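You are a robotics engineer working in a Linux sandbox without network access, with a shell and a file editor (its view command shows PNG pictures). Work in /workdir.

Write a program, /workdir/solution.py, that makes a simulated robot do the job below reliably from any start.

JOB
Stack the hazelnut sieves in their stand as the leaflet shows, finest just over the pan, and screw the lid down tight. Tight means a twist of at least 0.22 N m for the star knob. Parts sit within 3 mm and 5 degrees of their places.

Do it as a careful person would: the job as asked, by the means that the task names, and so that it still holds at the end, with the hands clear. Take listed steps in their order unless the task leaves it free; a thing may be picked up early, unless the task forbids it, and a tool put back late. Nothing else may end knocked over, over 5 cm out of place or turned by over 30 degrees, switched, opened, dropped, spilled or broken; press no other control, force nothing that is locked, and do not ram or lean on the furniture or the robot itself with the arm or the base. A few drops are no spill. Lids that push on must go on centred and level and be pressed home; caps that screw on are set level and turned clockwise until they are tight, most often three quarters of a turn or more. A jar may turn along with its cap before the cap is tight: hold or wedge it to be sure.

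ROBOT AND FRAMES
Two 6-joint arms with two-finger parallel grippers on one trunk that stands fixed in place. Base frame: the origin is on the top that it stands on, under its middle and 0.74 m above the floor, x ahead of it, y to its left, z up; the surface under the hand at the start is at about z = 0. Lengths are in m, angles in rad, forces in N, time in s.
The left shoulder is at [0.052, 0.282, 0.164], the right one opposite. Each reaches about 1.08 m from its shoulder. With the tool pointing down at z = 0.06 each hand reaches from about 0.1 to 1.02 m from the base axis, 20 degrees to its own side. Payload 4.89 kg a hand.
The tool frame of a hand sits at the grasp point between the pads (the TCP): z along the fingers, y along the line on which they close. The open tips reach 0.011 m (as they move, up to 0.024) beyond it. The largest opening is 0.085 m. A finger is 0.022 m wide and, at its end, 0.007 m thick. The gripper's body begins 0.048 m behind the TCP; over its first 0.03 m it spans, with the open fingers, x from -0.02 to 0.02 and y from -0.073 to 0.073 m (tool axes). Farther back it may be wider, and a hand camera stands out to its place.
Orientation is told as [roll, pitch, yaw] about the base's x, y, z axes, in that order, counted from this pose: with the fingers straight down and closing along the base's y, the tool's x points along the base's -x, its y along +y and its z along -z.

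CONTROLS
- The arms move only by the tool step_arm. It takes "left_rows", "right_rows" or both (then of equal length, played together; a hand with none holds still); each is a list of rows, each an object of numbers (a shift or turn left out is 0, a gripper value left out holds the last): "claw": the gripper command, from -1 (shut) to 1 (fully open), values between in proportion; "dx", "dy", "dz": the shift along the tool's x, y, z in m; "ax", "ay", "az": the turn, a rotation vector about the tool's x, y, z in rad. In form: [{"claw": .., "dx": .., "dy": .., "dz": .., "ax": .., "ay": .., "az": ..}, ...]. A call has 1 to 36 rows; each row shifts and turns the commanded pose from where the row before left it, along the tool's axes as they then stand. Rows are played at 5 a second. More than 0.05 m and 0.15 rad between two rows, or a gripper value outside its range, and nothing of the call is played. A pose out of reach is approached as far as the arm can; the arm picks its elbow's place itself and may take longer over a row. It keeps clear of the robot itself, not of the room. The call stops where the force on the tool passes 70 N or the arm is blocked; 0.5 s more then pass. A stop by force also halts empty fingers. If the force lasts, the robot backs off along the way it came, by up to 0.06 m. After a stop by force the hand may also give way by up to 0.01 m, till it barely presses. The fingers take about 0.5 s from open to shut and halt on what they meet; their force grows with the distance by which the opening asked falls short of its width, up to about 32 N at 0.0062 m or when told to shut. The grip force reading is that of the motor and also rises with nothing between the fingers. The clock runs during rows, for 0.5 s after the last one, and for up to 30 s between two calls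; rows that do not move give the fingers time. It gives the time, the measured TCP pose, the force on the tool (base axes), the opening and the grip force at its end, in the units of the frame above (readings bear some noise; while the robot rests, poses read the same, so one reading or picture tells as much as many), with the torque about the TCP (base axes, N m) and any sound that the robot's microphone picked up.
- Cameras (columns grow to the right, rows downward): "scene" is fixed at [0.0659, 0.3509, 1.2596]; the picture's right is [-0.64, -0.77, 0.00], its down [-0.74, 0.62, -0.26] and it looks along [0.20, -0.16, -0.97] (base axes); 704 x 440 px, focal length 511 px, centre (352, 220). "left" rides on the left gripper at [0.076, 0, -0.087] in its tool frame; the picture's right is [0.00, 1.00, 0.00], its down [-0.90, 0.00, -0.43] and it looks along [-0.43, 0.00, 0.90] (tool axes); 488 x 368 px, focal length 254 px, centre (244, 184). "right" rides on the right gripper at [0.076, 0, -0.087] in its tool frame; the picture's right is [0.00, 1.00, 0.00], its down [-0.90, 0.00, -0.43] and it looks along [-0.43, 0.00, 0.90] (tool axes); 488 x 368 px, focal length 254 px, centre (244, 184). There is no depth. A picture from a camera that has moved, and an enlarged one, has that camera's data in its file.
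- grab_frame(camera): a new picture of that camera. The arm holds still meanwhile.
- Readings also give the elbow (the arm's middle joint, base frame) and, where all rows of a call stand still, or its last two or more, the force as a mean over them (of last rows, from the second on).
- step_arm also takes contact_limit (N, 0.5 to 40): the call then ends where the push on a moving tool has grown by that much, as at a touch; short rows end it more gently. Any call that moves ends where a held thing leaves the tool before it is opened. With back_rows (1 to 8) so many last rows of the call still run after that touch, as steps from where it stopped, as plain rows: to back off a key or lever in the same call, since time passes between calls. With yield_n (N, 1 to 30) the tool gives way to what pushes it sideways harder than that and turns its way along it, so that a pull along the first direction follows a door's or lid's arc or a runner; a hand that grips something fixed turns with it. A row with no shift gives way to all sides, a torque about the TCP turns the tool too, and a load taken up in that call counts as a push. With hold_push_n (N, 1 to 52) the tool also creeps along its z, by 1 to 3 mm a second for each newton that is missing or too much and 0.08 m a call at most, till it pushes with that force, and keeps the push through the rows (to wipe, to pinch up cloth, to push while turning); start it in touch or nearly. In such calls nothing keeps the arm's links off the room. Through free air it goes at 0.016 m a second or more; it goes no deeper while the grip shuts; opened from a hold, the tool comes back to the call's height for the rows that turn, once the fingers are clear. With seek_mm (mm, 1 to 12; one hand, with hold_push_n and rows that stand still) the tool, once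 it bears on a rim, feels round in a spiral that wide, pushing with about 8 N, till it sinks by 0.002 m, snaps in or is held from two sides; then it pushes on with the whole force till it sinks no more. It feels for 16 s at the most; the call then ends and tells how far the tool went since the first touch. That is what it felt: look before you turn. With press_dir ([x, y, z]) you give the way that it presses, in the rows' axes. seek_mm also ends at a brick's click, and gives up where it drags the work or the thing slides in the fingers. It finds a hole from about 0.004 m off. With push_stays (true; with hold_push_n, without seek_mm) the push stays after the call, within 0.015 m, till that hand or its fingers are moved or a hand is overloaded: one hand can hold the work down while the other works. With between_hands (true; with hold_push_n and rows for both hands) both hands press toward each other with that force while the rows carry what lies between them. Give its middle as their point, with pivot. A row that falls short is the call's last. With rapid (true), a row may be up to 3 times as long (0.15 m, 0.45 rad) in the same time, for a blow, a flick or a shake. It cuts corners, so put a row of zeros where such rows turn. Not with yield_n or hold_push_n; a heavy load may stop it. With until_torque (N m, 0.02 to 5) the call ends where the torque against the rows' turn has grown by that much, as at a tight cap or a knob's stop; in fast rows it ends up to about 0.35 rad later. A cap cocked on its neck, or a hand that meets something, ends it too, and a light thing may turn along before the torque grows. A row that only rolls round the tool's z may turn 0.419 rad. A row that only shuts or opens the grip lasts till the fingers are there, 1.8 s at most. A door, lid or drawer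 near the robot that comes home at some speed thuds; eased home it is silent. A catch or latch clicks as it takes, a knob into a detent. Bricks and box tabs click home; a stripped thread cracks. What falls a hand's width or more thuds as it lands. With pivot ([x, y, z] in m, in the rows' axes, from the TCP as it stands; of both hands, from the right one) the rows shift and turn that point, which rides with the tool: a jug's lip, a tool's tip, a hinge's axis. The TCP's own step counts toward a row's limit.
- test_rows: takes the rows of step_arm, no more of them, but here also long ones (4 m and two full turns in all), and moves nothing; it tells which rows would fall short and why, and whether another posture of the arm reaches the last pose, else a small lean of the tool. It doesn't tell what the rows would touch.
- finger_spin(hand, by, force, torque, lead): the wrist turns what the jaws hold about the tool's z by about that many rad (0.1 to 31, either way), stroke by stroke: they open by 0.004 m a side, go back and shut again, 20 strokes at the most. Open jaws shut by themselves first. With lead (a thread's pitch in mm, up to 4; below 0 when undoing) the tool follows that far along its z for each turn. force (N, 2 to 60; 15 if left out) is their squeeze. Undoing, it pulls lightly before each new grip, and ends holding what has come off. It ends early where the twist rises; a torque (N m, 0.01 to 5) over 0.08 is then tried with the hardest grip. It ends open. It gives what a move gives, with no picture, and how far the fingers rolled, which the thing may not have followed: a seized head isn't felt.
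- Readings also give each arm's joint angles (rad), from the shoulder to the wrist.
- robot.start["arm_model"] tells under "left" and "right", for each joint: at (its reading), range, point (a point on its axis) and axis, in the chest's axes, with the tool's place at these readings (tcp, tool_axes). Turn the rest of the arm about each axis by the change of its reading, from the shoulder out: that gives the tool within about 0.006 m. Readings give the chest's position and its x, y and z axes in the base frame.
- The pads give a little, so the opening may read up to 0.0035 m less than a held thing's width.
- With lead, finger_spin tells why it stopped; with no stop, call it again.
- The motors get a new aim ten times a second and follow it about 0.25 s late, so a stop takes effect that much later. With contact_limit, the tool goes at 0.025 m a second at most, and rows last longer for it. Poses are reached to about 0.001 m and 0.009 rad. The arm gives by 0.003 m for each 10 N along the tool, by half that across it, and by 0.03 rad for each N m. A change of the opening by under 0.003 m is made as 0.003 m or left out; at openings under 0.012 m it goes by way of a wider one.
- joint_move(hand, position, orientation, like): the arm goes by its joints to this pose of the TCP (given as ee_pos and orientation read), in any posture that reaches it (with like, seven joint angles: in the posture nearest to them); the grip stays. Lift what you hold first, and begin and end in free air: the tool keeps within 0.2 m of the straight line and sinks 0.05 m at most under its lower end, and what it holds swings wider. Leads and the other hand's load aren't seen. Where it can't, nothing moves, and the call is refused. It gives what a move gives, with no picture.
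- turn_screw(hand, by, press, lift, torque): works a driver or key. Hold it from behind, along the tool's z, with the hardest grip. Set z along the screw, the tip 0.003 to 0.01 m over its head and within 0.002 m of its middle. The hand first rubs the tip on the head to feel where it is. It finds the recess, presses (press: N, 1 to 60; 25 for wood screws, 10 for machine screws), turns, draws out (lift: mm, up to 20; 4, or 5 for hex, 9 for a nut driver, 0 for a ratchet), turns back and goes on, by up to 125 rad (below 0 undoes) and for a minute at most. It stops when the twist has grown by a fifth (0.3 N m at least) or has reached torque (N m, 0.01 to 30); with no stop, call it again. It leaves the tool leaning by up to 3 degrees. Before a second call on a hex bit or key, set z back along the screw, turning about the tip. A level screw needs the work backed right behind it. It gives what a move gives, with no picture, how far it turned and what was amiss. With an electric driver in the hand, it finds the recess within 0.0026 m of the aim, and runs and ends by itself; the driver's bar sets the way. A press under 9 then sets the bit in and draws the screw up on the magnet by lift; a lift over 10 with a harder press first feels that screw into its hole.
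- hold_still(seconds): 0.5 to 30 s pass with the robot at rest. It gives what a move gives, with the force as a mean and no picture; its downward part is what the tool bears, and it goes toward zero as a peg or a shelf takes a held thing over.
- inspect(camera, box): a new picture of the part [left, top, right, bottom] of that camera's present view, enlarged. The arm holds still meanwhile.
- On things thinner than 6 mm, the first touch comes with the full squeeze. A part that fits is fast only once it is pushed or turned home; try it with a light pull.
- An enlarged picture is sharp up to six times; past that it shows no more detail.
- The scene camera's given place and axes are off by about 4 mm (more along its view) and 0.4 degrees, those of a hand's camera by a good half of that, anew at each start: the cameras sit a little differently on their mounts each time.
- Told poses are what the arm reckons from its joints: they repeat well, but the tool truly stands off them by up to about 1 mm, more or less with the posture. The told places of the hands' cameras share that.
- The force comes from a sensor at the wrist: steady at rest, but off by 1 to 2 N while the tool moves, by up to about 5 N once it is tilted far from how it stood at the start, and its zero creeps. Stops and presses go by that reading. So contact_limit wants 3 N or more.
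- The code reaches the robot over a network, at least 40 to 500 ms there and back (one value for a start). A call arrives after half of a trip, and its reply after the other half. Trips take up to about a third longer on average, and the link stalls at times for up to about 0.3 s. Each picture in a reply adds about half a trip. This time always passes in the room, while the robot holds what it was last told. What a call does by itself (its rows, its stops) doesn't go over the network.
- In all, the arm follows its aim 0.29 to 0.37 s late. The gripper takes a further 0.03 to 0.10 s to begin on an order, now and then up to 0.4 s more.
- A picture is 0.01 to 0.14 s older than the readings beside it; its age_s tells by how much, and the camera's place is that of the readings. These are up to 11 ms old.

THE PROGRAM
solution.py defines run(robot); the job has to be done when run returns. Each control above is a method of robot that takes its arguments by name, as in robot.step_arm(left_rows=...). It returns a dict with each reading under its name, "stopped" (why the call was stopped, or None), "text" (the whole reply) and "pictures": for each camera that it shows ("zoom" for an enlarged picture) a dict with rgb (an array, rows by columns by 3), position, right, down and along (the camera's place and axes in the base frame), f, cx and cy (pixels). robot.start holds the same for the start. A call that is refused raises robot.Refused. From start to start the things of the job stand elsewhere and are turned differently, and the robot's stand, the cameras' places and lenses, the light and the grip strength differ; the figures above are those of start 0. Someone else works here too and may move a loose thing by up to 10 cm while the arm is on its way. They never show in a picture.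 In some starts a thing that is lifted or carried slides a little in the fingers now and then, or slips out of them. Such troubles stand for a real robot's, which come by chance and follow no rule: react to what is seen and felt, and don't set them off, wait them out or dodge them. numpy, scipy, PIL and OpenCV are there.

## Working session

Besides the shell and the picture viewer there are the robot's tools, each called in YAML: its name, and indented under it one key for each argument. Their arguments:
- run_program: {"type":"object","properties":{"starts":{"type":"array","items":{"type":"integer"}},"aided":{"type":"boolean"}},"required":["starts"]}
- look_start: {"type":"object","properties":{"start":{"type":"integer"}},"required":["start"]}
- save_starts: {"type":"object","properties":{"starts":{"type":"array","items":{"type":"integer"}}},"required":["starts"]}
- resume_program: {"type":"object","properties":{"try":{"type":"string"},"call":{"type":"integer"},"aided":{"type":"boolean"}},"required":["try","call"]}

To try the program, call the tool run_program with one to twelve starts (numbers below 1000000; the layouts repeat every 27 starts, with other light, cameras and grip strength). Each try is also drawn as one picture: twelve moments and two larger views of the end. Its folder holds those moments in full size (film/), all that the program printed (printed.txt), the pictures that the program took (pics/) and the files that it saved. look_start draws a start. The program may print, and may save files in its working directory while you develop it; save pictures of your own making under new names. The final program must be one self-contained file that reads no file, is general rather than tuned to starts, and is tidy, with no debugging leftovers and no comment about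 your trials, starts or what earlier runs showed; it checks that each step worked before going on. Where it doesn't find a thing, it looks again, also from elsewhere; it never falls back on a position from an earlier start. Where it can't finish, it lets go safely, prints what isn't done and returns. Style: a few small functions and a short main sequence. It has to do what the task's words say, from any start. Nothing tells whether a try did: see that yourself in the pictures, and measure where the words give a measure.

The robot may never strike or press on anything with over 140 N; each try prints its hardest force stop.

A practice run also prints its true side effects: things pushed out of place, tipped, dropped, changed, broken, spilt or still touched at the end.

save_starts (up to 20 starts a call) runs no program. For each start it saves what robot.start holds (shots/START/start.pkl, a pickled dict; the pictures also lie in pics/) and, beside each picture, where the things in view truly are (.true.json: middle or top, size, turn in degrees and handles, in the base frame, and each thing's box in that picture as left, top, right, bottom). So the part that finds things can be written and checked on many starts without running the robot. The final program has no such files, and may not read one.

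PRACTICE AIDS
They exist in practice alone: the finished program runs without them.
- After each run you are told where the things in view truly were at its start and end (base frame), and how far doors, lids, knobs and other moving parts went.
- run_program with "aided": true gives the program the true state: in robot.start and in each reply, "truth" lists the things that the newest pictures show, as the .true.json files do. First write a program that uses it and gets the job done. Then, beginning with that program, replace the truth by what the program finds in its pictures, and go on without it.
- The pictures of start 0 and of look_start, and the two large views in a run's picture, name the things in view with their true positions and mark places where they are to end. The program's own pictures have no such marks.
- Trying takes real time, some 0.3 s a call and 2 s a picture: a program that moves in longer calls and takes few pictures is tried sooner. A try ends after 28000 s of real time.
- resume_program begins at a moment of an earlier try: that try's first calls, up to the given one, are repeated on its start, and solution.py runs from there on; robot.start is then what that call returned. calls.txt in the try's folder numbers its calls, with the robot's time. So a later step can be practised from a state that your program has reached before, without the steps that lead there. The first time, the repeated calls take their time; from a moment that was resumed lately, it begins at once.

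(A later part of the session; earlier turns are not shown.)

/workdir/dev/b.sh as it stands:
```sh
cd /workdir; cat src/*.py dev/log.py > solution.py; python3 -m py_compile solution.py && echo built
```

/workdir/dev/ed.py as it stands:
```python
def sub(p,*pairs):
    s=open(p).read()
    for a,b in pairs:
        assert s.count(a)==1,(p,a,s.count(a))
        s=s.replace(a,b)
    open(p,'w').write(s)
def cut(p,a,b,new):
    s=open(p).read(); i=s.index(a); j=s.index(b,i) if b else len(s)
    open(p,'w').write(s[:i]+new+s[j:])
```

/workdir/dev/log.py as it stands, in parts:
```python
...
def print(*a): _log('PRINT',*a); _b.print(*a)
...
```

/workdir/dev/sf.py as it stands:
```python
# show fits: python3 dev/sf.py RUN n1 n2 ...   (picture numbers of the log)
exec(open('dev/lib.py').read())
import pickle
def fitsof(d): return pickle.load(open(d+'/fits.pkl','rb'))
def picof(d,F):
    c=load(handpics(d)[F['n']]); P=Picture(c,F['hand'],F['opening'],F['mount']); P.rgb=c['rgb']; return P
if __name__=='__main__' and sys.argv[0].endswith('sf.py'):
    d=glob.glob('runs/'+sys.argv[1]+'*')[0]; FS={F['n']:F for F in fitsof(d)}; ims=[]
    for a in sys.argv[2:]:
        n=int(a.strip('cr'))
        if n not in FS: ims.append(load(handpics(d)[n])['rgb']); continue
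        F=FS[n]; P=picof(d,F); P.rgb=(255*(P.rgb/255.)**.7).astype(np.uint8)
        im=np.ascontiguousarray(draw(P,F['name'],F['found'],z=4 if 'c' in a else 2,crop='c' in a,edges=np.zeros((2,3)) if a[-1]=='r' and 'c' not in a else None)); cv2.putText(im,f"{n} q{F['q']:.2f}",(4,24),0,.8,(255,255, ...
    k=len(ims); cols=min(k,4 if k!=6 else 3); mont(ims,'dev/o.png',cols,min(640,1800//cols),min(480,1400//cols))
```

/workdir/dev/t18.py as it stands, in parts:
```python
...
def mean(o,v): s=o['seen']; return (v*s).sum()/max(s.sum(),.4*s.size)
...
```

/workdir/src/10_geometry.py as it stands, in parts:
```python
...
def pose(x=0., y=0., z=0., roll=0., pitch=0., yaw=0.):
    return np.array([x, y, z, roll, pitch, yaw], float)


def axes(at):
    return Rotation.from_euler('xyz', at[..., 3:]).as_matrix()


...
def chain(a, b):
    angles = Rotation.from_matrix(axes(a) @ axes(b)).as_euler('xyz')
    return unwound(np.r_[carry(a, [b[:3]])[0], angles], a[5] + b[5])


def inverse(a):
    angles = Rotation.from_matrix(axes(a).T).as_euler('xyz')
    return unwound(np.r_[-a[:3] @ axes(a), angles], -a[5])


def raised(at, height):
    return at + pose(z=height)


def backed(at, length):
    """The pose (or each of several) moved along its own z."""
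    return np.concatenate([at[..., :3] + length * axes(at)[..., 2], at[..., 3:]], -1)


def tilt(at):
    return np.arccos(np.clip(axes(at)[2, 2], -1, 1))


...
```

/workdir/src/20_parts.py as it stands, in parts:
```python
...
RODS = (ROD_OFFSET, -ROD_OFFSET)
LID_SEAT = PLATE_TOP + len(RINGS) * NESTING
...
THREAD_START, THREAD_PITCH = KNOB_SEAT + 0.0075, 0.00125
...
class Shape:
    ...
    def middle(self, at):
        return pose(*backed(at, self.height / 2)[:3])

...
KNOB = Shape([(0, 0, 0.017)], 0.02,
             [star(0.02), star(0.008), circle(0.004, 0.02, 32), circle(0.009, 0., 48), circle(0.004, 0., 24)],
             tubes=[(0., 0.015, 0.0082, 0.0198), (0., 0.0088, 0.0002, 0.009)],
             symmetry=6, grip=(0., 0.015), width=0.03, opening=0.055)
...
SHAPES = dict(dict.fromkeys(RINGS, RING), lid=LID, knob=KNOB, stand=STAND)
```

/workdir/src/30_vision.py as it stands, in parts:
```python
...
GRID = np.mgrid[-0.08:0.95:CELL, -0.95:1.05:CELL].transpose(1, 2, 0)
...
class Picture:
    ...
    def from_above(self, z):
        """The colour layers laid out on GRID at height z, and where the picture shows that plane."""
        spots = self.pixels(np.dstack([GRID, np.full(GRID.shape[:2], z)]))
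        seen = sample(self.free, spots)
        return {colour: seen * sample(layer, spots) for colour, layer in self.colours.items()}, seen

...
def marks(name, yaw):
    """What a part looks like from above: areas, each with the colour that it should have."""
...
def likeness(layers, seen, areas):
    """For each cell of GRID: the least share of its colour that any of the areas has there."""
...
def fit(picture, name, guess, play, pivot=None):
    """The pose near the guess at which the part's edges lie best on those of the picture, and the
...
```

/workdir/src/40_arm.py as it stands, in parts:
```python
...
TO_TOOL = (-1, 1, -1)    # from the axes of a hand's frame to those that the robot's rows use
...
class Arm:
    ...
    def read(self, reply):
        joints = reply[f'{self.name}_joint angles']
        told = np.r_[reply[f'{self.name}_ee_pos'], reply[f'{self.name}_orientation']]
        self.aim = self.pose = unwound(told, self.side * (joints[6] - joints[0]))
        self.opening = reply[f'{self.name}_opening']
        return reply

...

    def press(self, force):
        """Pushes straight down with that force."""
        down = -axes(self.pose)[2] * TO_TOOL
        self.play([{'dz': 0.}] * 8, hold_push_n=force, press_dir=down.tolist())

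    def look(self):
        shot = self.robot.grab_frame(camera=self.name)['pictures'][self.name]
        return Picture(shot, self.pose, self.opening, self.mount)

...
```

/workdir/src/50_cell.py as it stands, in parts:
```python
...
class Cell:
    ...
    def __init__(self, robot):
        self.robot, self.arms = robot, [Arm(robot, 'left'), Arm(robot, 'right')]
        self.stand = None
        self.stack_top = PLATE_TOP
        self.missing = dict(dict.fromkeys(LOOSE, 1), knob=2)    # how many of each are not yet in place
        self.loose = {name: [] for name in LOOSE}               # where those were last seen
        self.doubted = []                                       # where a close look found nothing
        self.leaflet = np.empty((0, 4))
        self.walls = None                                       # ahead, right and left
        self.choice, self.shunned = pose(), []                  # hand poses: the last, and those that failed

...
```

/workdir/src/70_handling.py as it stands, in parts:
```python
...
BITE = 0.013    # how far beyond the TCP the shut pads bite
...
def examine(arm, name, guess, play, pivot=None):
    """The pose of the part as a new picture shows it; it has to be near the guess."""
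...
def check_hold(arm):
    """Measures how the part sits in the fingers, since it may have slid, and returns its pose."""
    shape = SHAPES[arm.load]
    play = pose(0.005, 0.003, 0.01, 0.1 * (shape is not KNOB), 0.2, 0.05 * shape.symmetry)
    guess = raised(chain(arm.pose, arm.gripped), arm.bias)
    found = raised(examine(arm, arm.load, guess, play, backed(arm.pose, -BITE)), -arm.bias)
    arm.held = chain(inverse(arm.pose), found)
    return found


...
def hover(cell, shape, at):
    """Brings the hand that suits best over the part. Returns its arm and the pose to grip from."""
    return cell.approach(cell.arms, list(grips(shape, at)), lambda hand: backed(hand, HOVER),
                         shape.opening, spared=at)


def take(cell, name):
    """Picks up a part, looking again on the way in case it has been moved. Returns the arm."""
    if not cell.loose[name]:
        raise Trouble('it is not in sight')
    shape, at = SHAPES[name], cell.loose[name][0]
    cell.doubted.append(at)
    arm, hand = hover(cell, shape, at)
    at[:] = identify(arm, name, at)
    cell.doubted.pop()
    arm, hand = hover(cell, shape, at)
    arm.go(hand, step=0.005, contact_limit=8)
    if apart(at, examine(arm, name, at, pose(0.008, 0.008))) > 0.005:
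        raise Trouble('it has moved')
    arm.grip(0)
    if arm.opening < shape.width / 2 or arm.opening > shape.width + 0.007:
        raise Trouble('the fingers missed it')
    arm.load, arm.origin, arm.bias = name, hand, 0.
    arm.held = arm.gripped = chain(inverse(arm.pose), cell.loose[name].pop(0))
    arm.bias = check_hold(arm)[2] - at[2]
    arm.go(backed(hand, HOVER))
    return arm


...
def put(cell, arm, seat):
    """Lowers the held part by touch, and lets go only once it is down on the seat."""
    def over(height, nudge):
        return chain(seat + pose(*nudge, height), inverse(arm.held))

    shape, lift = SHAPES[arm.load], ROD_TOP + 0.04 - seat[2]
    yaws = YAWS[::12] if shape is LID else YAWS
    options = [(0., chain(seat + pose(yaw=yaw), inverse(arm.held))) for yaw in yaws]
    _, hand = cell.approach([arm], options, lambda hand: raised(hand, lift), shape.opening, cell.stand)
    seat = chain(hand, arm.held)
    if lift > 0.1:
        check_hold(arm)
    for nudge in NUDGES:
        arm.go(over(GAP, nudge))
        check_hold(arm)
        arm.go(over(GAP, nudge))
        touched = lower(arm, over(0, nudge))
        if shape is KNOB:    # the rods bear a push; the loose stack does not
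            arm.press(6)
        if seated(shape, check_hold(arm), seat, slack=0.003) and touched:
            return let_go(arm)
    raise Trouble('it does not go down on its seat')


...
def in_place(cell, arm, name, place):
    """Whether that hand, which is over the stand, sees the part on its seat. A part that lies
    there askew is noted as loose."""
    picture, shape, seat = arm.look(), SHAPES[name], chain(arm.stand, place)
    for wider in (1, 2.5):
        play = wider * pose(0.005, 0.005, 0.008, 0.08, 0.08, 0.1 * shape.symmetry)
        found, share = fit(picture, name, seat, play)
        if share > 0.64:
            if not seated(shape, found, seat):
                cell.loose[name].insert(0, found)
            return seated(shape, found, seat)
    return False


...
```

```bash
cd /workdir; cat runs/037_start111/log.txt | cut -c1-250
```

```text
base [ 0.3856 -0.0482  0.2496  0.021   0.544   0.567 ]
first touch [0. 0. 0.] end [ 0.  -0.2 -7.7] 331.1 F [-0.3, -0.8, 1.1] op 0.0316 stopped in row 8 (right hand): it sank and bears again, or is held from two sides; the commanded pose is now t
again touch [ 0.  -0.2 -7.7] end [ 1.1 -0.6 -8. ] 338.6 F [-0.9, -0.5, 2.2] op 0.0316 stopped in row 8 (right hand): it sank and bears again, or is held from two sides; the commanded pose is now t
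(0, 0) touch [ 0.4 -0.3 -8. ] end [-0.1  0.  -8. ] 355.1 F [0.1, -0.5, 2.0] op 0.0316 stopped in row 8 (right hand): it sank and bears again, or is held from two sides; the commanded pose is now t
(1.5, 0) touch [ 2.7 -1.   1.8] end [ 0.6 -0.5 -7.8] 364.1 F [-1.1, -0.2, 2.4] op 0.0316 stopped in row 8 (right hand): it sank and bears again, or is held from two sides; the commanded pose is now t
(-1.5, 0) touch [ 0.2 -0.2 -7.7] end [ 0.6 -1.  -7.7] 387.8 F [-0.6, 4.5, 6.0] op 0.0316 
(0, 1.5) touch [ 0.4 -0.4 -7.6] end [ 0.4 -0.4 -7.6] 398.4 F [-0.6, 0.8, 1.8] op 0.0316 stopped in row 8 (right hand): it sank and bears again, or is held from two sides; the commanded pose is now t
(0, -1.5) touch [ 0.9 -2.4  2. ] end [ 0.5 -0.3 -7.5] 407.1 F [-0.7, 0.1, 2.1] op 0.0316 stopped in row 8 (right hand): it sank and bears again, or is held from two sides; the commanded pose is now t
(2.5, 0) touch [ 3.6 -1.   2.1] end [ 0.5 -0.4 -7.2] 417.8 F [-0.8, -0.3, 2.4] op 0.0316 stopped in row 8 (right hand): it sank and bears again, or is held from two sides; the commanded pose is now t
(-2.5, 0) touch [-1.  -0.4  1.5] end [ 0.4 -0.5 -7.3] 425.9 F [-0.1, -0.2, 2.7] op 0.0316 stopped in row 8 (right hand): it sank and bears again, or is held from two sides; the commanded pose is now t
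(0, 2.5) touch [1.1 2.3 2.3] end [ 0.4 -0.4 -7.4] 435.7 F [-0.2, -0.6, 2.7] op 0.0316 stopped in row 8 (right hand): it sank and bears again, or is held from two sides; the commanded pose is now t
(0, -2.5) touch [ 1.4 -3.   2.3] end [ 0.4 -0.8 -7.2] 445.2 F [-0.7, 0.2, 2.1] op 0.0316 stopped in row 8 (right hand): it sank and bears again, or is held from two sides; the commanded pose is now t
(2.5, 2.5) touch [3.9 2.  2.3] end [ 0.3 -0.4 -7.1] 456.3 F [-0.5, -0.5, 2.6] op 0.0316 stopped in row 8 (right hand): it sank and bears again, or is held from two sides; the commanded pose is now t
(-2.5, -2.5) touch [-1.4 -2.8  2.3] end [ 0.3 -0.5 -7. ] 466.1 F [0.1, 0.1, 2.4] op 0.0316 stopped in row 8 (right hand): it sank and bears again, or is held from two sides; the commanded pose is now t
[('sieve pan', [0.38, -0.13, 0.05], 0), ('red sieve', [0.379, -0.13, 0.082], 0), ('yellow sieve', [0.38, -0.131, 0.114], 0), ('green sieve', [0.38, -0.131, 0.146], 0), ('blue sieve', [0.38, -0.131, 0.178], 0), ('sieve lid', [0.38, -0.131, 0.209], 0),
```

resume_program:
  try: "036_start130"
  call: 202
  aided: true

```text
start 130: the program ran to its end; ended at 473 s after 54 calls; force stops 0; side effects: sv knob0 is still touched; picture: runs/038_start130/film.png
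truly, at the start (base frame, m): sieve pan middle [0.557, -0.259, 0.02], turned -100.0 degrees; red sieve middle [0.517, -0.017, 0.02], turned -177.0 degrees; yellow sieve middle [0.442, 0.614, 0.02], turned 34.0 degrees; green sieve middle [0.244, -0.066, 0.02], turned 46.0 degrees; blue sieve middle [0.257, 0.389, 0.02], turned -139.0 degrees; sieve lid middle [0.514, 0.292, 0.019], turned -93.0 degrees; star knob middle [0.097, -0.144, 0.01], turned 41.0 degrees; star knob middle [0.253, 0.088, 0.01], turned 109.0 degrees; leaflet middle [0.707, 0.483, 0.133], turned -91.0 degrees
truly, at the end (base frame, m): sieve pan middle [0.38, 0.17, 0.05], turned -39.0 degrees; red sieve middle [0.38, 0.17, 0.082], turned -163.0 degrees; yellow sieve middle [0.38, 0.171, 0.114], turned -73.0 degrees; green sieve middle [0.379, 0.171, 0.146], turned 4.0 degrees; blue sieve middle [0.38, 0.17, 0.178], turned 132.0 degrees; sieve lid middle [0.38, 0.171, 0.209], turned -90.0 degrees; star knob middle [0.38, 0.248, 0.223], turned 125.0 degrees; star knob middle [0.253, 0.088, 0.01], turned 109.0 degrees; leaflet middle [0.707, 0.483, 0.133], turned -91.0 degrees
```

```bash
cd /workdir; cat runs/038_start130/log.txt | cut -c1-190
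```

```text
base [ 0.3727  0.2497  0.2501 -0.005  -0.408   0.009 ]
first touch [0. 0. 0.] end [ 0.8 -1.1 -8.4] 318.5 F [-2.1, 0.0, 1.3] op 0.0338 stopped in row 8 (left hand): it sank and bears again, or is held from two sides; the commanded pose is now th
again touch [ 0.8 -1.1 -8.4] end [ 0.7 -1.1 -8.5] 322.4 F [-1.1, 0.8, 0.9] op 0.0338 stopped in row 8 (left hand): it sank and bears again, or is held from two sides; the commanded pose is n
(0, 0) touch [ 0.7 -1.  -8. ] end [ 0.7 -1.1 -8.1] 333.3 F [-2.3, 1.3, 0.5] op 0.0338 stopped in row 8 (left hand): it sank and bears again, or is held from two sides; the commanded pose is 
(1.5, 0) touch [ 1.9 -1.2  0.2] end [ 0.9 -1.2 -8.3] 342.8 F [-1.7, 0.0, 1.3] op 0.0338 stopped in row 8 (left hand): it sank and bears again, or is held from two sides; the commanded pose i
(-1.5, 0) touch [-0.6 -1.4  1.1] end [ 0.8 -1.2 -7.7] 352.0 F [-1.6, -0.3, 1.1] op 0.0338 stopped in row 8 (left hand): it sank and bears again, or is held from two sides; the commanded pose
(0, 1.5) touch [0.8 0.6 1.4] end [ 0.9 -1.  -7.5] 360.9 F [-1.8, -0.2, 1.1] op 0.0338 stopped in row 8 (left hand): it sank and bears again, or is held from two sides; the commanded pose is 
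(0, -1.5) touch [ 0.9 -2.3  0.9] end [ 0.5 -1.1 -7.4] 370.7 F [-1.8, 0.3, 0.9] op 0.0338 stopped in row 8 (left hand): it sank and bears again, or is held from two sides; the commanded pose 
(2.5, 0) touch [ 2.9 -0.8  2.2] end [ 0.7 -1.2 -7.2] 379.6 F [-2.0, -0.6, 1.1] op 0.0338 stopped in row 8 (left hand): it sank and bears again, or is held from two sides; the commanded pose 
(-2.5, 0) touch [-1.6 -0.6  2.4] end [ 0.1 -0.9 -7.1] 389.8 F [-2.2, -0.3, 1.0] op 0.0335 stopped in row 8 (left hand): it sank and bears again, or is held from two sides; the commanded pose
(0, 2.5) touch [ 0.8 -1.   4.6] end [-0.2 -0.9  3. ] 411.1 F [-15.6, -7.2, 7.0] op 0.0317 
(0, -2.5) touch [ 0.7 -1.4  4.1] end [-0.6 -0.7  3.1] 431.8 F [8.3, -7.1, -0.8] op 0.0313 
(2.5, 2.5) touch [ 0.4  3.  15.7] end [0.7 3.1 9.2] 452.2 F [-2.4, 3.4, 5.9] op 0.0 
(-2.5, -2.5) touch [-1.9 -3.8  9.3] end [-2.1 -7.7  9.2] 472.4 F [2.2, 0.3, 5.0] op 0.0 
[('sieve pan', [0.38, 0.17, 0.05], 0), ('red sieve', [0.38, 0.17, 0.082], 0), ('yellow sieve', [0.38, 0.171, 0.114], 0), ('green sieve', [0.379, 0.171, 0.146], 0), ('blue sieve', [0.38, 0.17
```

```bash
cd /workdir; cat > dev/t45.py <<'E'
exec(open('dev/t22.py').read())
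from multiprocessing import Pool
cv2.setNumThreads(1)
def one(d):
    out=[]; seen=set(); n=0
    for F in fitsof(d):
        if F['name']!='knob' or 'check_hold' not in F['who'] or F['n'] in seen: continue
        seen.add(F['n']); n=0 if 'take' in F['who'] else n+1
        if n>2: continue
        P=picof(d,F); g=chain(inverse(F['hand']),F['guess']); up=axes(g)[:,2]; lean=np.arctan2(up[0],up[2])
        row=[lean]
        for pv,pl in ((backed(F['hand'],-BITE),.2),(chain(F['hand'],pose(z=-BITE,pitch=lean)),.2),(chain(F['hand'],pose(z=-BITE,pitch=lean)),.1)):
            f,q=fit(P,'knob',F['guess'],pose(.005,.003,.01,0,pl,.3),pv)
            row+=[np.arccos(min(1,axes(f)[:,2]@axes(F['guess'])[:,2])),q]
        out.append(row)
    return out
with Pool(2) as p: R=np.array(sum(p.map(one,sorted(glob.glob('runs/036_*'))),[]))
for lo,hi in ((0,.1),(.1,.5),(.5,1)):
    r=R[(abs(R[:,0])>=lo)&(abs(R[:,0])<hi)]; print(lo,len(r),'mean',r[:,1:].mean(0),'max tilt',r[:,1::2].max(0),'min q',r[:,2::2].min(0))
E
time python3 dev/t45.py
```

```text
0 33 mean [0.0165 0.8719 0.0166 0.8719 0.0069 0.8663] max tilt [0.0491 0.0466 0.034 ] min q [0.7329 0.724  0.7124]
0.1 18 mean [0.0139 0.8404 0.0136 0.8437 0.0035 0.8441] max tilt [0.0487 0.0561 0.0296] min q [0.6954 0.7117 0.7076]
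0.5 18 mean [0.0443 0.8683 0.0338 0.8757 0.0058 0.8596] max tilt [0.1547 0.1156 0.0595] min q [0.7505 0.6875 0.6883]
real	0m18.595s
user	0m31.880s
sys	0m0.:00s
```

```bash
cd /workdir; python3 - <<'E'
import sys; sys.path.insert(0,'dev')
from ed import sub,cut
cut('src/70_handling.py','''    shape = SHAPES[arm.load]
    play = pose(0.005, 0.003''','''    arm.held = chain(inverse(arm.pose), found)''','''    shape, up = SHAPES[arm.load], axes(arm.gripped)[:, 2]
    pivot = chain(arm.pose, pose(z=-BITE, pitch=np.arctan2(up[0], up[2])))
    sway = (0, 0.1) if shape is KNOB else (0.1, 0.2)
    play = pose(0.005, 0.003, 0.01, *sway, 0.05 * shape.symmetry)
    guess = raised(chain(arm.pose, arm.gripped), arm.bias)
    found = raised(examine(arm, arm.load, guess, play, pivot), -arm.bias)
''')
sub('src/70_handling.py',("            arm.press(6)\n","            arm.feel_in()\n"))
cut('src/40_arm.py','    def press(self, force):','    def look(self):','''    def feel_in(self):
        """Pushes lightly straight down, feeling round till what it holds sinks onto its peg."""
        down = -axes(self.pose)[2] * TO_TOOL
        self.play([{'dz': 0.}] * 8, hold_push_n=6, seek_mm=3, press_dir=down.tolist())

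''')
E
cat > dev/t46.py <<'E'
exec(open('dev/t22.py').read())
for d in sorted(glob.glob('runs/02[3-9]_*')+glob.glob('runs/036_*')):
    if not os.path.exists(d+'/fits.pkl'): continue
    out=[]
    for F in fitsof(d):
        if F['who']!='identified' or F['name']!='knob': continue
        P=picof(d,F); f,q=fit(P,'knob',F['found'],pose(1e-4,1e-4))
        L,seen=P.from_above(.014); m=likeness(L,seen,marks('knob',0)); near=np.linalg.norm(GRID-KNOB.middle(f)[:2],axis=2)<.012
        out.append('t%.1f q%.2f l%.2f'%(tilt(f),q,m[near].max()))
    print(d[5:],' | '.join(out))
E
python3 dev/t46.py
```

```text
023_start56 
023_start57 
023_start58 
023_start60 
023_start63 
023_start67 
026_start55 
026_start59 
026_start61 
026_start62 
027_start83 
027_start84 
027_start85 
027_start87 
027_start90 
027_start93 
028_start56 t0.0 q0.88 l0.98 | t0.0 q0.95 l1.00 | t0.0 q0.94 l1.00 | t0.7 q0.93 l0.98 | t0.0 q0.88 l1.00 | t0.0 q0.91 l1.00
028_start57 t0.0 q0.92 l0.98 | t0.0 q0.89 l1.00 | t0.0 q0.87 l1.00 | t0.0 q0.95 l1.00 | t0.0 q0.88 l1.00 | t0.0 q0.85 l0.97 | t0.0 q0.80 l0.91
028_start67 t0.0 q0.93 l1.00 | t0.8 q0.81 l1.00 | t0.0 q0.89 l1.00 | t0.0 q0.94 l1.00 | t0.0 q0.90 l1.00 | t0.0 q0.93 l1.00 | t0.0 q0.89 l0.96 | t0.0 q0.94 l1.00
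028_start83 t0.0 q0.85 l0.99 | t0.0 q0.86 l1.00 | t0.0 q0.95 l1.00 | t0.0 q0.86 l1.00 | t0.0 q0.85 l0.92 | t0.0 q0.97 l1.00
029_start56 t0.0 q0.94 l0.98 | t0.0 q0.83 l0.99 | t1.5 q0.73 l0.93 | t0.0 q0.89 l1.00 | t0.0 q0.99 l1.00 | t1.5 q0.76 l0.92 | t0.0 q0.84 l1.00 | t1.6 q0.68 l0.93 | t3.1 q0.91 l1.00 | t1.6 q0.70 l0.97 | t0.0 q0.90 l1.00
029_start67 
029_start85 t0.0 q0.92 l0.98 | t0.0 q0.96 l1.00 | t1.6 q0.81 l0.84 | t0.0 q0.87 l1.00 | t0.0 q0.90 l1.00 | t1.6 q0.66 l0.94 | t0.0 q0.90 l1.00 | t0.0 q0.97 l1.00 | t1.6 q0.90 l1.00 | t3.1 q0.76 l1.00 | t1.6 q0.75 l0.97 | t0.0 q0.88 l0.99
029_start90 
036_start110 t0.0 q0.90 l1.00 | t0.0 q0.91 l1.00
036_start111 t0.0 q0.98 l1.00 | t0.0 q0.96 l1.00 | t0.0 q0.83 l0.91
036_start112 t0.0 q0.84 l1.00 | t0.0 q0.92 l1.00
036_start115 t0.0 q0.91 l1.00 | t0.0 q0.93 l0.99
036_start120 t0.0 q0.96 l1.00 | t0.9 q0.62 l0.34 | t0.6 q0.62 l0.23 | t0.6 q0.62 l0.42 | t0.9 q0.60 l0.30 | t0.6 q0.72 l0.66
036_start124 t0.0 q0.93 l1.00 | t0.8 q0.57 l0.67 | t0.8 q0.65 l0.69 | t0.8 q0.76 l0.62 | t0.7 q0.89 l0.42 | t0.9 q0.60 l0.19 | t0.9 q0.60 l0.21
036_start128 t0.0 q0.86 l1.00 | t0.0 q0.92 l1.00
036_start130 t0.0 q0.76 l0.92 | t0.0 q0.85 l1.00
036_start134 t0.0 q0.89 l1.00 | t0.0 q0.96 l1.00
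036_start67 t0.0 q0.90 l1.00 | t0.0 q0.97 l1.00
036_start87 t0.0 q0.89 l1.00 | t0.0 q0.94 l1.00
036_start90 t0.0 q0.93 l0.99 | t0.0 q0.85 l1.00
```

```bash
cd /workdir; cat > dev/t47.py <<'E'
exec(open('dev/t22.py').read())
for d in sorted(glob.glob('runs/036_*')):
    FS=fitsof(d); lid=[F for F in FS if F['name']=='lid' and 'in_place' in F['who']][0]; st=raised(lid['guess'],-LID_SEAT); out=[]
    kn=[F for F in FS if F['name']=='knob' and 'in_place' in F['who']][0]
    hold=[F for F in FS if F['name']=='knob' and F['who']=='check_hold<put'][0]
    for F,rods in ((lid,RODS),(kn,RODS[1:])):
        P=picof(d,F)
        for rod in rods:
            out.append(max(fit(P,'knob',chain(st,pose(0,rod,THREAD_START)),w*pose(.005,.005,.008,.08,.08,.6))[1] for w in (1,2.5)))
    print(d[5:],np.round(out,2))
E
python3 dev/t47.py
```

```text
036_start110 [0.37 0.31 0.34]
036_start111 [0.38 0.33 0.25]
036_start112 [0.42 0.37 0.22]
036_start115 [0.34 0.29 0.27]
036_start120 [0.46 0.27 0.33]
036_start124 [0.41 0.36 0.18]
036_start128 [0.31 0.33 0.32]
036_start130 [0.38 0.34 0.24]
036_start134 [0.33 0.35 0.  ]
036_start67 [0.25 0.34 0.26]
036_start87 [0.32 0.3  0.27]
036_start90 [0.36 0.34 0.25]
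```

```bash
cd /workdir; python3 - <<'E'
import sys; sys.path.insert(0,'dev')
from ed import sub,cut
sub('src/70_handling.py',("        if share > 0.64:\n","        if share > (0.54 if shape is KNOB else 0.64):\n"),
("""    cell.doubted.pop()
    arm, hand = hover(cell, shape, at)
""","""    arm, hand = hover(cell, shape, at)
"""),
("""    arm.load, arm.origin, arm.bias = name, hand, 0.
""","""    cell.doubted.pop()
    arm.load, arm.origin, arm.bias = name, hand, 0.
"""))
sub('src/50_cell.py',("# where a close look found nothing","# where a hand came away empty"))
E
sh dev/b.sh
```

```text
built
```

run_program:
  starts: [120,124,87,135,136,140,143,145,146,149,150,152]

```text
start 120: the program ran to its end; ended at 1396 s after 792 calls; force stops 0; side effects: none; picture: runs/039_start120/film.png
truly, at the start (base frame, m): sieve pan middle [0.393, -0.217, 0.02], turned 97.0 degrees; red sieve middle [0.581, -0.114, 0.02], turned -73.0 degrees; yellow sieve middle [0.233, 0.401, 0.02], turned 176.0 degrees; green sieve middle [0.208, 0.055, 0.02], turned -105.0 degrees; blue sieve middle [0.22, 0.227, 0.02], turned -117.0 degrees; sieve lid middle [0.434, 0.234, 0.019], turned 120.0 degrees; star knob middle [0.543, -0.321, 0.01], turned -127.0 degrees; star knob middle [0.14, -0.231, 0.01], turned -168.0 degrees; leaflet middle [0.668, 0.401, 0.133], turned -91.0 degrees
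truly, at the end (base frame, m): sieve pan middle [0.511, 0.074, 0.03], turned 27.0 degrees; red sieve middle [0.518, 0.074, 0.062], turned -18.0 degrees; yellow sieve middle [0.248, 0.396, 0.02], turned 172.0 degrees; green sieve middle [0.208, 0.055, 0.02], turned -105.0 degrees; blue sieve middle [0.22, 0.227, 0.02], turned -117.0 degrees; sieve lid middle [0.434, 0.234, 0.019], turned 120.0 degrees; star knob middle [0.543, -0.321, 0.01], turned -127.0 degrees; star knob middle [0.14, -0.231, 0.01], turned -168.0 degrees; leaflet middle [0.668, 0.401, 0.133], turned -91.0 degrees
Trouble with the pan: it has moved.
Trouble with the yellow: the left arm did not arrive: it fell short.
Trouble with the yellow: it does not go down on its seat.
Trouble with the yellow: it does not go down on its seat.
Trouble with the yellow: it does not go down on its seat.
Trouble with the yellow: it does not go down on its seat.
Trouble with the yellow: it does not go down on its seat.
Trouble with the yellow: it does not go down on its seat.
Trouble with the yellow: it does not go down on its seat.
Not done: the yellow is not in its place. Not in the stand: yellow, green, blue, lid, knob. The lid is not known to be tight.

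start 124: the program ran to its end; ended at 923 s after 677 calls; force stops 0; side effects: none; picture: runs/039_start124/film.png
truly, at the start (base frame, m): sieve pan middle [0.401, -0.401, 0.02], turned 33.0 degrees; red sieve middle [0.515, -0.101, 0.02], turned 149.0 degrees; yellow sieve middle [0.392, 0.4, 0.02], turned 110.0 degrees; green sieve middle [0.065, -0.242, 0.02], turned 52.0 degrees; blue sieve middle [0.209, 0.133, 0.02], turned -135.0 degrees; sieve lid middle [0.412, 0.142, 0.019], turned 117.0 degrees; star knob middle [0.297, -0.2, 0.01], turned -172.0 degrees; star knob middle [0.308, -0.262, 0.01], turned -97.0 degrees; leaflet middle [0.661, 0.252, 0.133], turned -90.0 degrees
truly, at the end (base frame, m): sieve pan middle [0.33, -0.08, 0.05], turned 125.0 degrees; red sieve middle [0.331, -0.08, 0.082], turned -117.0 degrees; yellow sieve middle [0.33, -0.08, 0.114], turned 21.0 degrees; green sieve middle [0.33, -0.079, 0.146], turned 84.0 degrees; blue sieve middle [0.33, -0.079, 0.178], turned -134.0 degrees; sieve lid middle [0.33, -0.08, 0.209], turned 90.0 degrees; star knob middle [0.297, -0.2, 0.01], turned -172.0 degrees; star knob middle [0.33, -0.002, 0.223], turned -134.0 degrees; leaflet middle [0.661, 0.252, 0.133], turned -90.0 degrees
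Trouble with the red: it has slipped out of the fingers.
Trouble with the knob: no hand has room to get there.
Trouble with the knob: it is not where it was.
Trouble with the knob: no hand has room to get there.
Trouble with the knob: it is not where it was.
Trouble with the knob: the fingers missed it.
Trouble with the knob: no hand has room to get there.
Trouble with the knob: it is not where it was.
Trouble with the knob: the fingers missed it.
Not done: the knob is not in its place. Not in the stand: knob. The lid is not known to be tight.

start 87: the program ran to its end; ended at 839 s after 304 calls; force stops 0; side effects: none; picture: runs/039_start87/film.png
truly, at the start (base frame, m): sieve pan middle [0.421, -0.326, 0.02], turned 4.0 degrees; red sieve middle [0.601, -0.195, 0.02], turned -99.0 degrees; yellow sieve middle [0.446, 0.473, 0.02], turned 147.0 degrees; green sieve middle [0.251, -0.114, 0.02], turned 29.0 degrees; blue sieve middle [0.188, 0.074, 0.02], turned -118.0 degrees; sieve lid middle [0.428, 0.207, 0.019], turned -175.0 degrees; star knob middle [0.171, -0.369, 0.01], turned -125.0 degrees; leaflet middle [0.703, 0.271, 0.133], turned -88.0 degrees
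truly, at the end (base frame, m): sieve pan middle [0.38, 0.02, 0.05], turned 79.0 degrees; red sieve middle [0.379, 0.02, 0.082], turned -40.0 degrees; yellow sieve middle [0.38, 0.02, 0.114], turned 53.0 degrees; green sieve middle [0.38, 0.02, 0.146], turned 92.0 degrees; blue sieve middle [0.38, 0.02, 0.178], turned -133.0 degrees; sieve lid middle [0.38, 0.021, 0.209], turned -90.0 degrees; star knob middle [0.38, 0.098, 0.216], turned -168.0 degrees; star knob middle [0.38, -0.058, 0.216], turned -56.0 degrees
The sieves are stacked and the lid is tight.

start 135: the program ran to its end; ended at 836 s after 334 calls; force stops 0; side effects: none; picture: runs/039_start135/film.png
truly, at the start (base frame, m): sieve pan middle [0.574, -0.33, 0.02], turned -96.0 degrees; red sieve middle [0.582, -0.018, 0.02], turned -130.0 degrees; yellow sieve middle [0.373, 0.525, 0.02], turned 171.0 degrees; green sieve middle [0.236, -0.158, 0.02], turned -18.0 degrees; blue sieve middle [0.201, 0.294, 0.02], turned -142.0 degrees; sieve lid middle [0.501, 0.282, 0.019], turned -92.0 degrees; star knob middle [0.289, -0.374, 0.01], turned 140.0 degrees; star knob middle [0.441, -0.333, 0.01], turned 149.0 degrees; leaflet middle [0.703, 0.456, 0.133], turned -92.0 degrees
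truly, at the end (base frame, m): sieve pan middle [0.38, 0.07, 0.05], turned -22.0 degrees; red sieve middle [0.38, 0.07, 0.082], turned 139.0 degrees; yellow sieve middle [0.38, 0.07, 0.114], turned 66.0 degrees; green sieve middle [0.379, 0.07, 0.146], turned -122.0 degrees; blue sieve middle [0.38, 0.071, 0.178], turned -157.0 degrees; sieve lid middle [0.379, 0.071, 0.209], turned -90.0 degrees; star knob middle [0.38, 0.148, 0.216], turned 124.0 degrees; star knob middle [0.38, -0.008, 0.216], turned -172.0 degrees; leaflet middle [0.703, 0.456, 0.133], turned -92.0 degrees
Trouble with the red: it is not where it was.
The sieves are stacked and the lid is tight.

start 136: the program ran to its end; ended at 1161 s after 433 calls; force stops 0; side effects: none; picture: runs/039_start136/film.png
truly, at the start (base frame, m): sieve pan middle [0.386, -0.251, 0.02], turned 176.0 degrees; red sieve middle [0.587, -0.186, 0.02], turned -32.0 degrees; yellow sieve middle [0.476, 0.435, 0.02], turned 87.0 degrees; green sieve middle [0.124, -0.149, 0.02], turned -24.0 degrees; blue sieve middle [0.275, 0.253, 0.02], turned 127.0 degrees; sieve lid middle [0.468, 0.205, 0.019], turned -86.0 degrees; star knob middle [0.35, -0.477, 0.01], turned 150.0 degrees; star knob middle [0.219, -0.006, 0.01], turned 22.0 degrees; leaflet middle [0.7, 0.217, 0.133], turned -93.0 degrees
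truly, at the end (base frame, m): sieve pan middle [0.38, -0.03, 0.05], turned -176.0 degrees; red sieve middle [0.379, -0.029, 0.082], turned -139.0 degrees; yellow sieve middle [0.379, -0.03, 0.114], turned -17.0 degrees; green sieve middle [0.38, -0.03, 0.146], turned -56.0 degrees; blue sieve middle [0.38, -0.03, 0.178], turned 23.0 degrees; sieve lid middle [0.379, -0.03, 0.209], turned -90.0 degrees; star knob middle [0.38, -0.108, 0.216], turned -171.0 degrees; star knob middle [0.38, 0.048, 0.216], turned 23.0 degrees
Trouble with the pan: it has not stayed on its seat.
The sieves are stacked and the lid is tight.

start 140: the program ran to its end; ended at 838 s after 334 calls; force stops 0; side effects: none; picture: runs/039_start140/film.png
truly, at the start (base frame, m): sieve pan middle [0.378, -0.38, 0.02], turned -10.0 degrees; red sieve middle [0.601, 0.048, 0.02], turned 161.0 degrees; yellow sieve middle [0.369, 0.521, 0.02], turned -143.0 degrees; green sieve middle [0.233, -0.06, 0.02], turned 123.0 degrees; blue sieve middle [0.174, 0.167, 0.02], turned -80.0 degrees; sieve lid middle [0.483, 0.315, 0.019], turned -72.0 degrees; star knob middle [0.371, -0.102, 0.01], turned 49.0 degrees; star knob middle [0.42, -0.255, 0.01], turned 78.0 degrees; leaflet middle [0.7, 0.496, 0.133], turned -93.0 degrees
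truly, at the end (base frame, m): sieve pan middle [0.38, 0.12, 0.05], turned 65.0 degrees; red sieve middle [0.38, 0.121, 0.082], turned -141.0 degrees; yellow sieve middle [0.38, 0.12, 0.114], turned -65.0 degrees; green sieve middle [0.38, 0.12, 0.146], turned 60.0 degrees; blue sieve middle [0.379, 0.12, 0.178], turned -79.0 degrees; sieve lid middle [0.38, 0.12, 0.209], turned -90.0 degrees; star knob middle [0.38, 0.198, 0.216], turned 64.0 degrees; star knob middle [0.38, 0.042, 0.216], turned 81.0 degrees; leaflet middle [0.7, 0.496, 0.133], turned -93.0 degrees
Trouble with the yellow: it has slipped out of the fingers.
Not done: a knob is tight but does not seem to be down on the lid. Not in the stand: nothing. The lid is not known to be tight.

start 143: the program ran to its end; ended at 777 s after 290 calls; force stops 0; side effects: none; picture: runs/039_start143/film.png
truly, at the start (base frame, m): sieve pan middle [0.569, -0.348, 0.02], turned 8.0 degrees; red sieve middle [0.566, -0.096, 0.02], turned 106.0 degrees; yellow sieve middle [0.314, 0.412, 0.02], turned -18.0 degrees; green sieve middle [0.145, -0.067, 0.02], turned 11.0 degrees; blue sieve middle [0.17, 0.161, 0.02], turned -164.0 degrees; sieve lid middle [0.513, 0.181, 0.019], turned -93.0 degrees; star knob middle [0.475, -0.234, 0.01], turned 145.0 degrees; star knob middle [0.384, -0.449, 0.01], turned -66.0 degrees; leaflet middle [0.71, 0.265, 0.133], turned -90.0 degrees
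truly, at the end (base frame, m): sieve pan middle [0.38, -0.03, 0.05], turned 71.0 degrees; red sieve middle [0.38, -0.03, 0.082], turned 166.0 degrees; yellow sieve middle [0.38, -0.03, 0.114], turned -138.0 degrees; green sieve middle [0.381, -0.029, 0.146], turned -18.0 degrees; blue sieve middle [0.38, -0.029, 0.178], turned 119.0 degrees; sieve lid middle [0.38, -0.03, 0.209], turned -90.0 degrees; star knob middle [0.38, -0.108, 0.216], turned 123.0 degrees; star knob middle [0.38, 0.048, 0.216], turned -72.0 degrees
The sieves are stacked and the lid is tight.

start 145: the program ran to its end; ended at 826 s after 292 calls; force stops 0; side effects: none; picture: runs/039_start145/film.png
truly, at the start (base frame, m): sieve pan middle [0.433, -0.421, 0.02], turned -100.0 degrees; red sieve middle [0.421, -0.205, 0.02], turned -159.0 degrees; yellow sieve middle [0.423, 0.325, 0.02], turned -177.0 degrees; blue sieve middle [0.155, 0.19, 0.02], turned 129.0 degrees; sieve lid middle [0.574, 0.003, 0.019], turned -159.0 degrees; star knob middle [0.273, -0.204, 0.01], turned -38.0 degrees; star knob middle [0.286, -0.327, 0.01], turned 40.0 degrees; leaflet middle [0.655, 0.387, 0.133], turned -90.0 degrees
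truly, at the end (base frame, m): sieve pan middle [0.33, 0.07, 0.05], turned -8.0 degrees; red sieve middle [0.33, 0.07, 0.082], turned -97.0 degrees; yellow sieve middle [0.33, 0.071, 0.114], turned 79.0 degrees; green sieve middle [0.33, 0.071, 0.146], turned 9.0 degrees; blue sieve middle [0.329, 0.07, 0.178], turned 83.0 degrees; sieve lid middle [0.329, 0.07, 0.209], turned -90.0 degrees; star knob middle [0.33, 0.148, 0.216], turned -46.0 degrees; star knob middle [0.33, -0.008, 0.216], turned 35.0 degrees; leaflet middle [0.655, 0.387, 0.133], turned -90.0 degrees
The sieves are stacked and the lid is tight.

start 146: the program ran to its end; ended at 749 s after 294 calls; force stops 0; side effects: none; picture: runs/039_start146/film.png
truly, at the start (base frame, m): sieve pan middle [0.508, -0.457, 0.02], turned -154.0 degrees; red sieve middle [0.529, -0.162, 0.02], turned -180.0 degrees; yellow sieve middle [0.296, 0.444, 0.02], turned -149.0 degrees; green sieve middle [0.247, -0.289, 0.02], turned 86.0 degrees; sieve lid middle [0.482, 0.171, 0.019], turned -73.0 degrees; star knob middle [0.372, -0.306, 0.01], turned -91.0 degrees; star knob middle [0.489, -0.328, 0.01], turned -163.0 degrees; leaflet middle [0.688, 0.179, 0.133], turned -92.0 degrees
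truly, at the end (base frame, m): sieve pan middle [0.38, -0.03, 0.05], turned -63.0 degrees; red sieve middle [0.38, -0.03, 0.082], turned -91.0 degrees; yellow sieve middle [0.38, -0.03, 0.114], turned 47.0 degrees; green sieve middle [0.38, -0.031, 0.146], turned 161.0 degrees; blue sieve middle [0.38, -0.03, 0.178], turned 78.0 degrees; sieve lid middle [0.38, -0.03, 0.209], turned -90.0 degrees; star knob middle [0.38, 0.048, 0.216], turned -56.0 degrees; star knob middle [0.38, -0.108, 0.216], turned -162.0 degrees
The sieves are stacked and the lid is tight.

start 149: the program ran to its end; ended at 786 s after 329 calls; force stops 0; side effects: none; picture: runs/039_start149/film.png
truly, at the start (base frame, m): sieve pan middle [0.553, -0.419, 0.02], turned 65.0 degrees; red sieve middle [0.5, -0.092, 0.02], turned 118.0 degrees; yellow sieve middle [0.244, 0.432, 0.02], turned 178.0 degrees; green sieve middle [0.236, -0.193, 0.02], turned 172.0 degrees; blue sieve middle [0.143, 0.177, 0.02], turned -79.0 degrees; sieve lid middle [0.401, 0.222, 0.019], turned 64.0 degrees; star knob middle [0.209, -0.075, 0.01], turned 5.0 degrees; star knob middle [0.312, -0.335, 0.01], turned 15.0 degrees; leaflet middle [0.651, 0.397, 0.133], turned -94.0 degrees
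truly, at the end (base frame, m): sieve pan middle [0.329, 0.02, 0.05], turned 138.0 degrees; red sieve middle [0.329, 0.02, 0.082], turned 164.0 degrees; yellow sieve middle [0.329, 0.021, 0.114], turned 40.0 degrees; green sieve middle [0.33, 0.02, 0.146], turned 105.0 degrees; blue sieve middle [0.33, 0.02, 0.178], turned -138.0 degrees; sieve lid middle [0.33, 0.02, 0.209], turned 90.0 degrees; star knob middle [0.33, -0.058, 0.216], turned 2.0 degrees; star knob middle [0.33, 0.098, 0.216], turned -6.0 degrees; leaflet middle [0.651, 0.397, 0.133], turned -94.0 degrees
Trouble with the green: it has slipped out of the fingers.
The sieves are stacked and the lid is tight.

start 150: the program ran to its end; ended at 838 s after 296 calls; force stops 0; side effects: none; picture: runs/039_start150/film.png
truly, at the start (base frame, m): sieve pan middle [0.5, -0.392, 0.02], turned 178.0 degrees; red sieve middle [0.526, -0.219, 0.02], turned 31.0 degrees; yellow sieve middle [0.335, 0.525, 0.02], turned -154.0 degrees; green sieve middle [0.221, -0.213, 0.02], turned -88.0 degrees; blue sieve middle [0.248, 0.1, 0.02], turned 12.0 degrees; sieve lid middle [0.479, 0.239, 0.019], turned 80.0 degrees; star knob middle [0.36, -0.174, 0.01], turned -130.0 degrees; star knob middle [0.234, -0.008, 0.01], turned 180.0 degrees; leaflet middle [0.691, 0.296, 0.133], turned -90.0 degrees
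truly, at the end (base frame, m): sieve pan middle [0.38, 0.02, 0.05], turned 86.0 degrees; red sieve middle [0.38, 0.02, 0.082], turned 90.0 degrees; yellow sieve middle [0.379, 0.02, 0.114], turned 101.0 degrees; green sieve middle [0.379, 0.02, 0.146], turned -11.0 degrees; blue sieve middle [0.38, 0.02, 0.178], turned -3.0 degrees; sieve lid middle [0.38, 0.02, 0.209], turned 90.0 degrees; star knob middle [0.38, -0.058, 0.216], turned -109.0 degrees; star knob middle [0.38, 0.098, 0.216], turned 130.0 degrees
The sieves are stacked and the lid is tight.

start 152: the program ran to its end; ended at 768 s after 294 calls; force stops 0; side effects: none; picture: runs/039_start152/film.png
truly, at the start (base frame, m): sieve pan middle [0.486, -0.274, 0.02], turned 173.0 degrees; red sieve middle [0.539, -0.009, 0.02], turned -177.0 degrees; yellow sieve middle [0.343, 0.415, 0.02], turned -180.0 degrees; green sieve middle [0.073, -0.163, 0.02], turned 155.0 degrees; blue sieve middle [0.256, 0.168, 0.02], turned -73.0 degrees; sieve lid middle [0.483, 0.218, 0.019], turned -88.0 degrees; star knob middle [0.364, -0.362, 0.01], turned -66.0 degrees; star knob middle [0.22, -0.085, 0.01], turned -114.0 degrees
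truly, at the end (base frame, m): sieve pan middle [0.38, -0.03, 0.05], turned -126.0 degrees; red sieve middle [0.38, -0.03, 0.082], turned -86.0 degrees; yellow sieve middle [0.38, -0.03, 0.114], turned 91.0 degrees; green sieve middle [0.38, -0.029, 0.146], turned 106.0 degrees; blue sieve middle [0.38, -0.029, 0.178], turned -87.0 degrees; sieve lid middle [0.38, -0.03, 0.209], turned -90.0 degrees; star knob middle [0.38, -0.108, 0.216], turned -69.0 degrees; star knob middle [0.38, 0.048, 0.216], turned -130.0 degrees; leaflet middle [0.7, 0.324, 0.133], turned -94.0 degrees
The sieves are stacked and the lid is tight.
```

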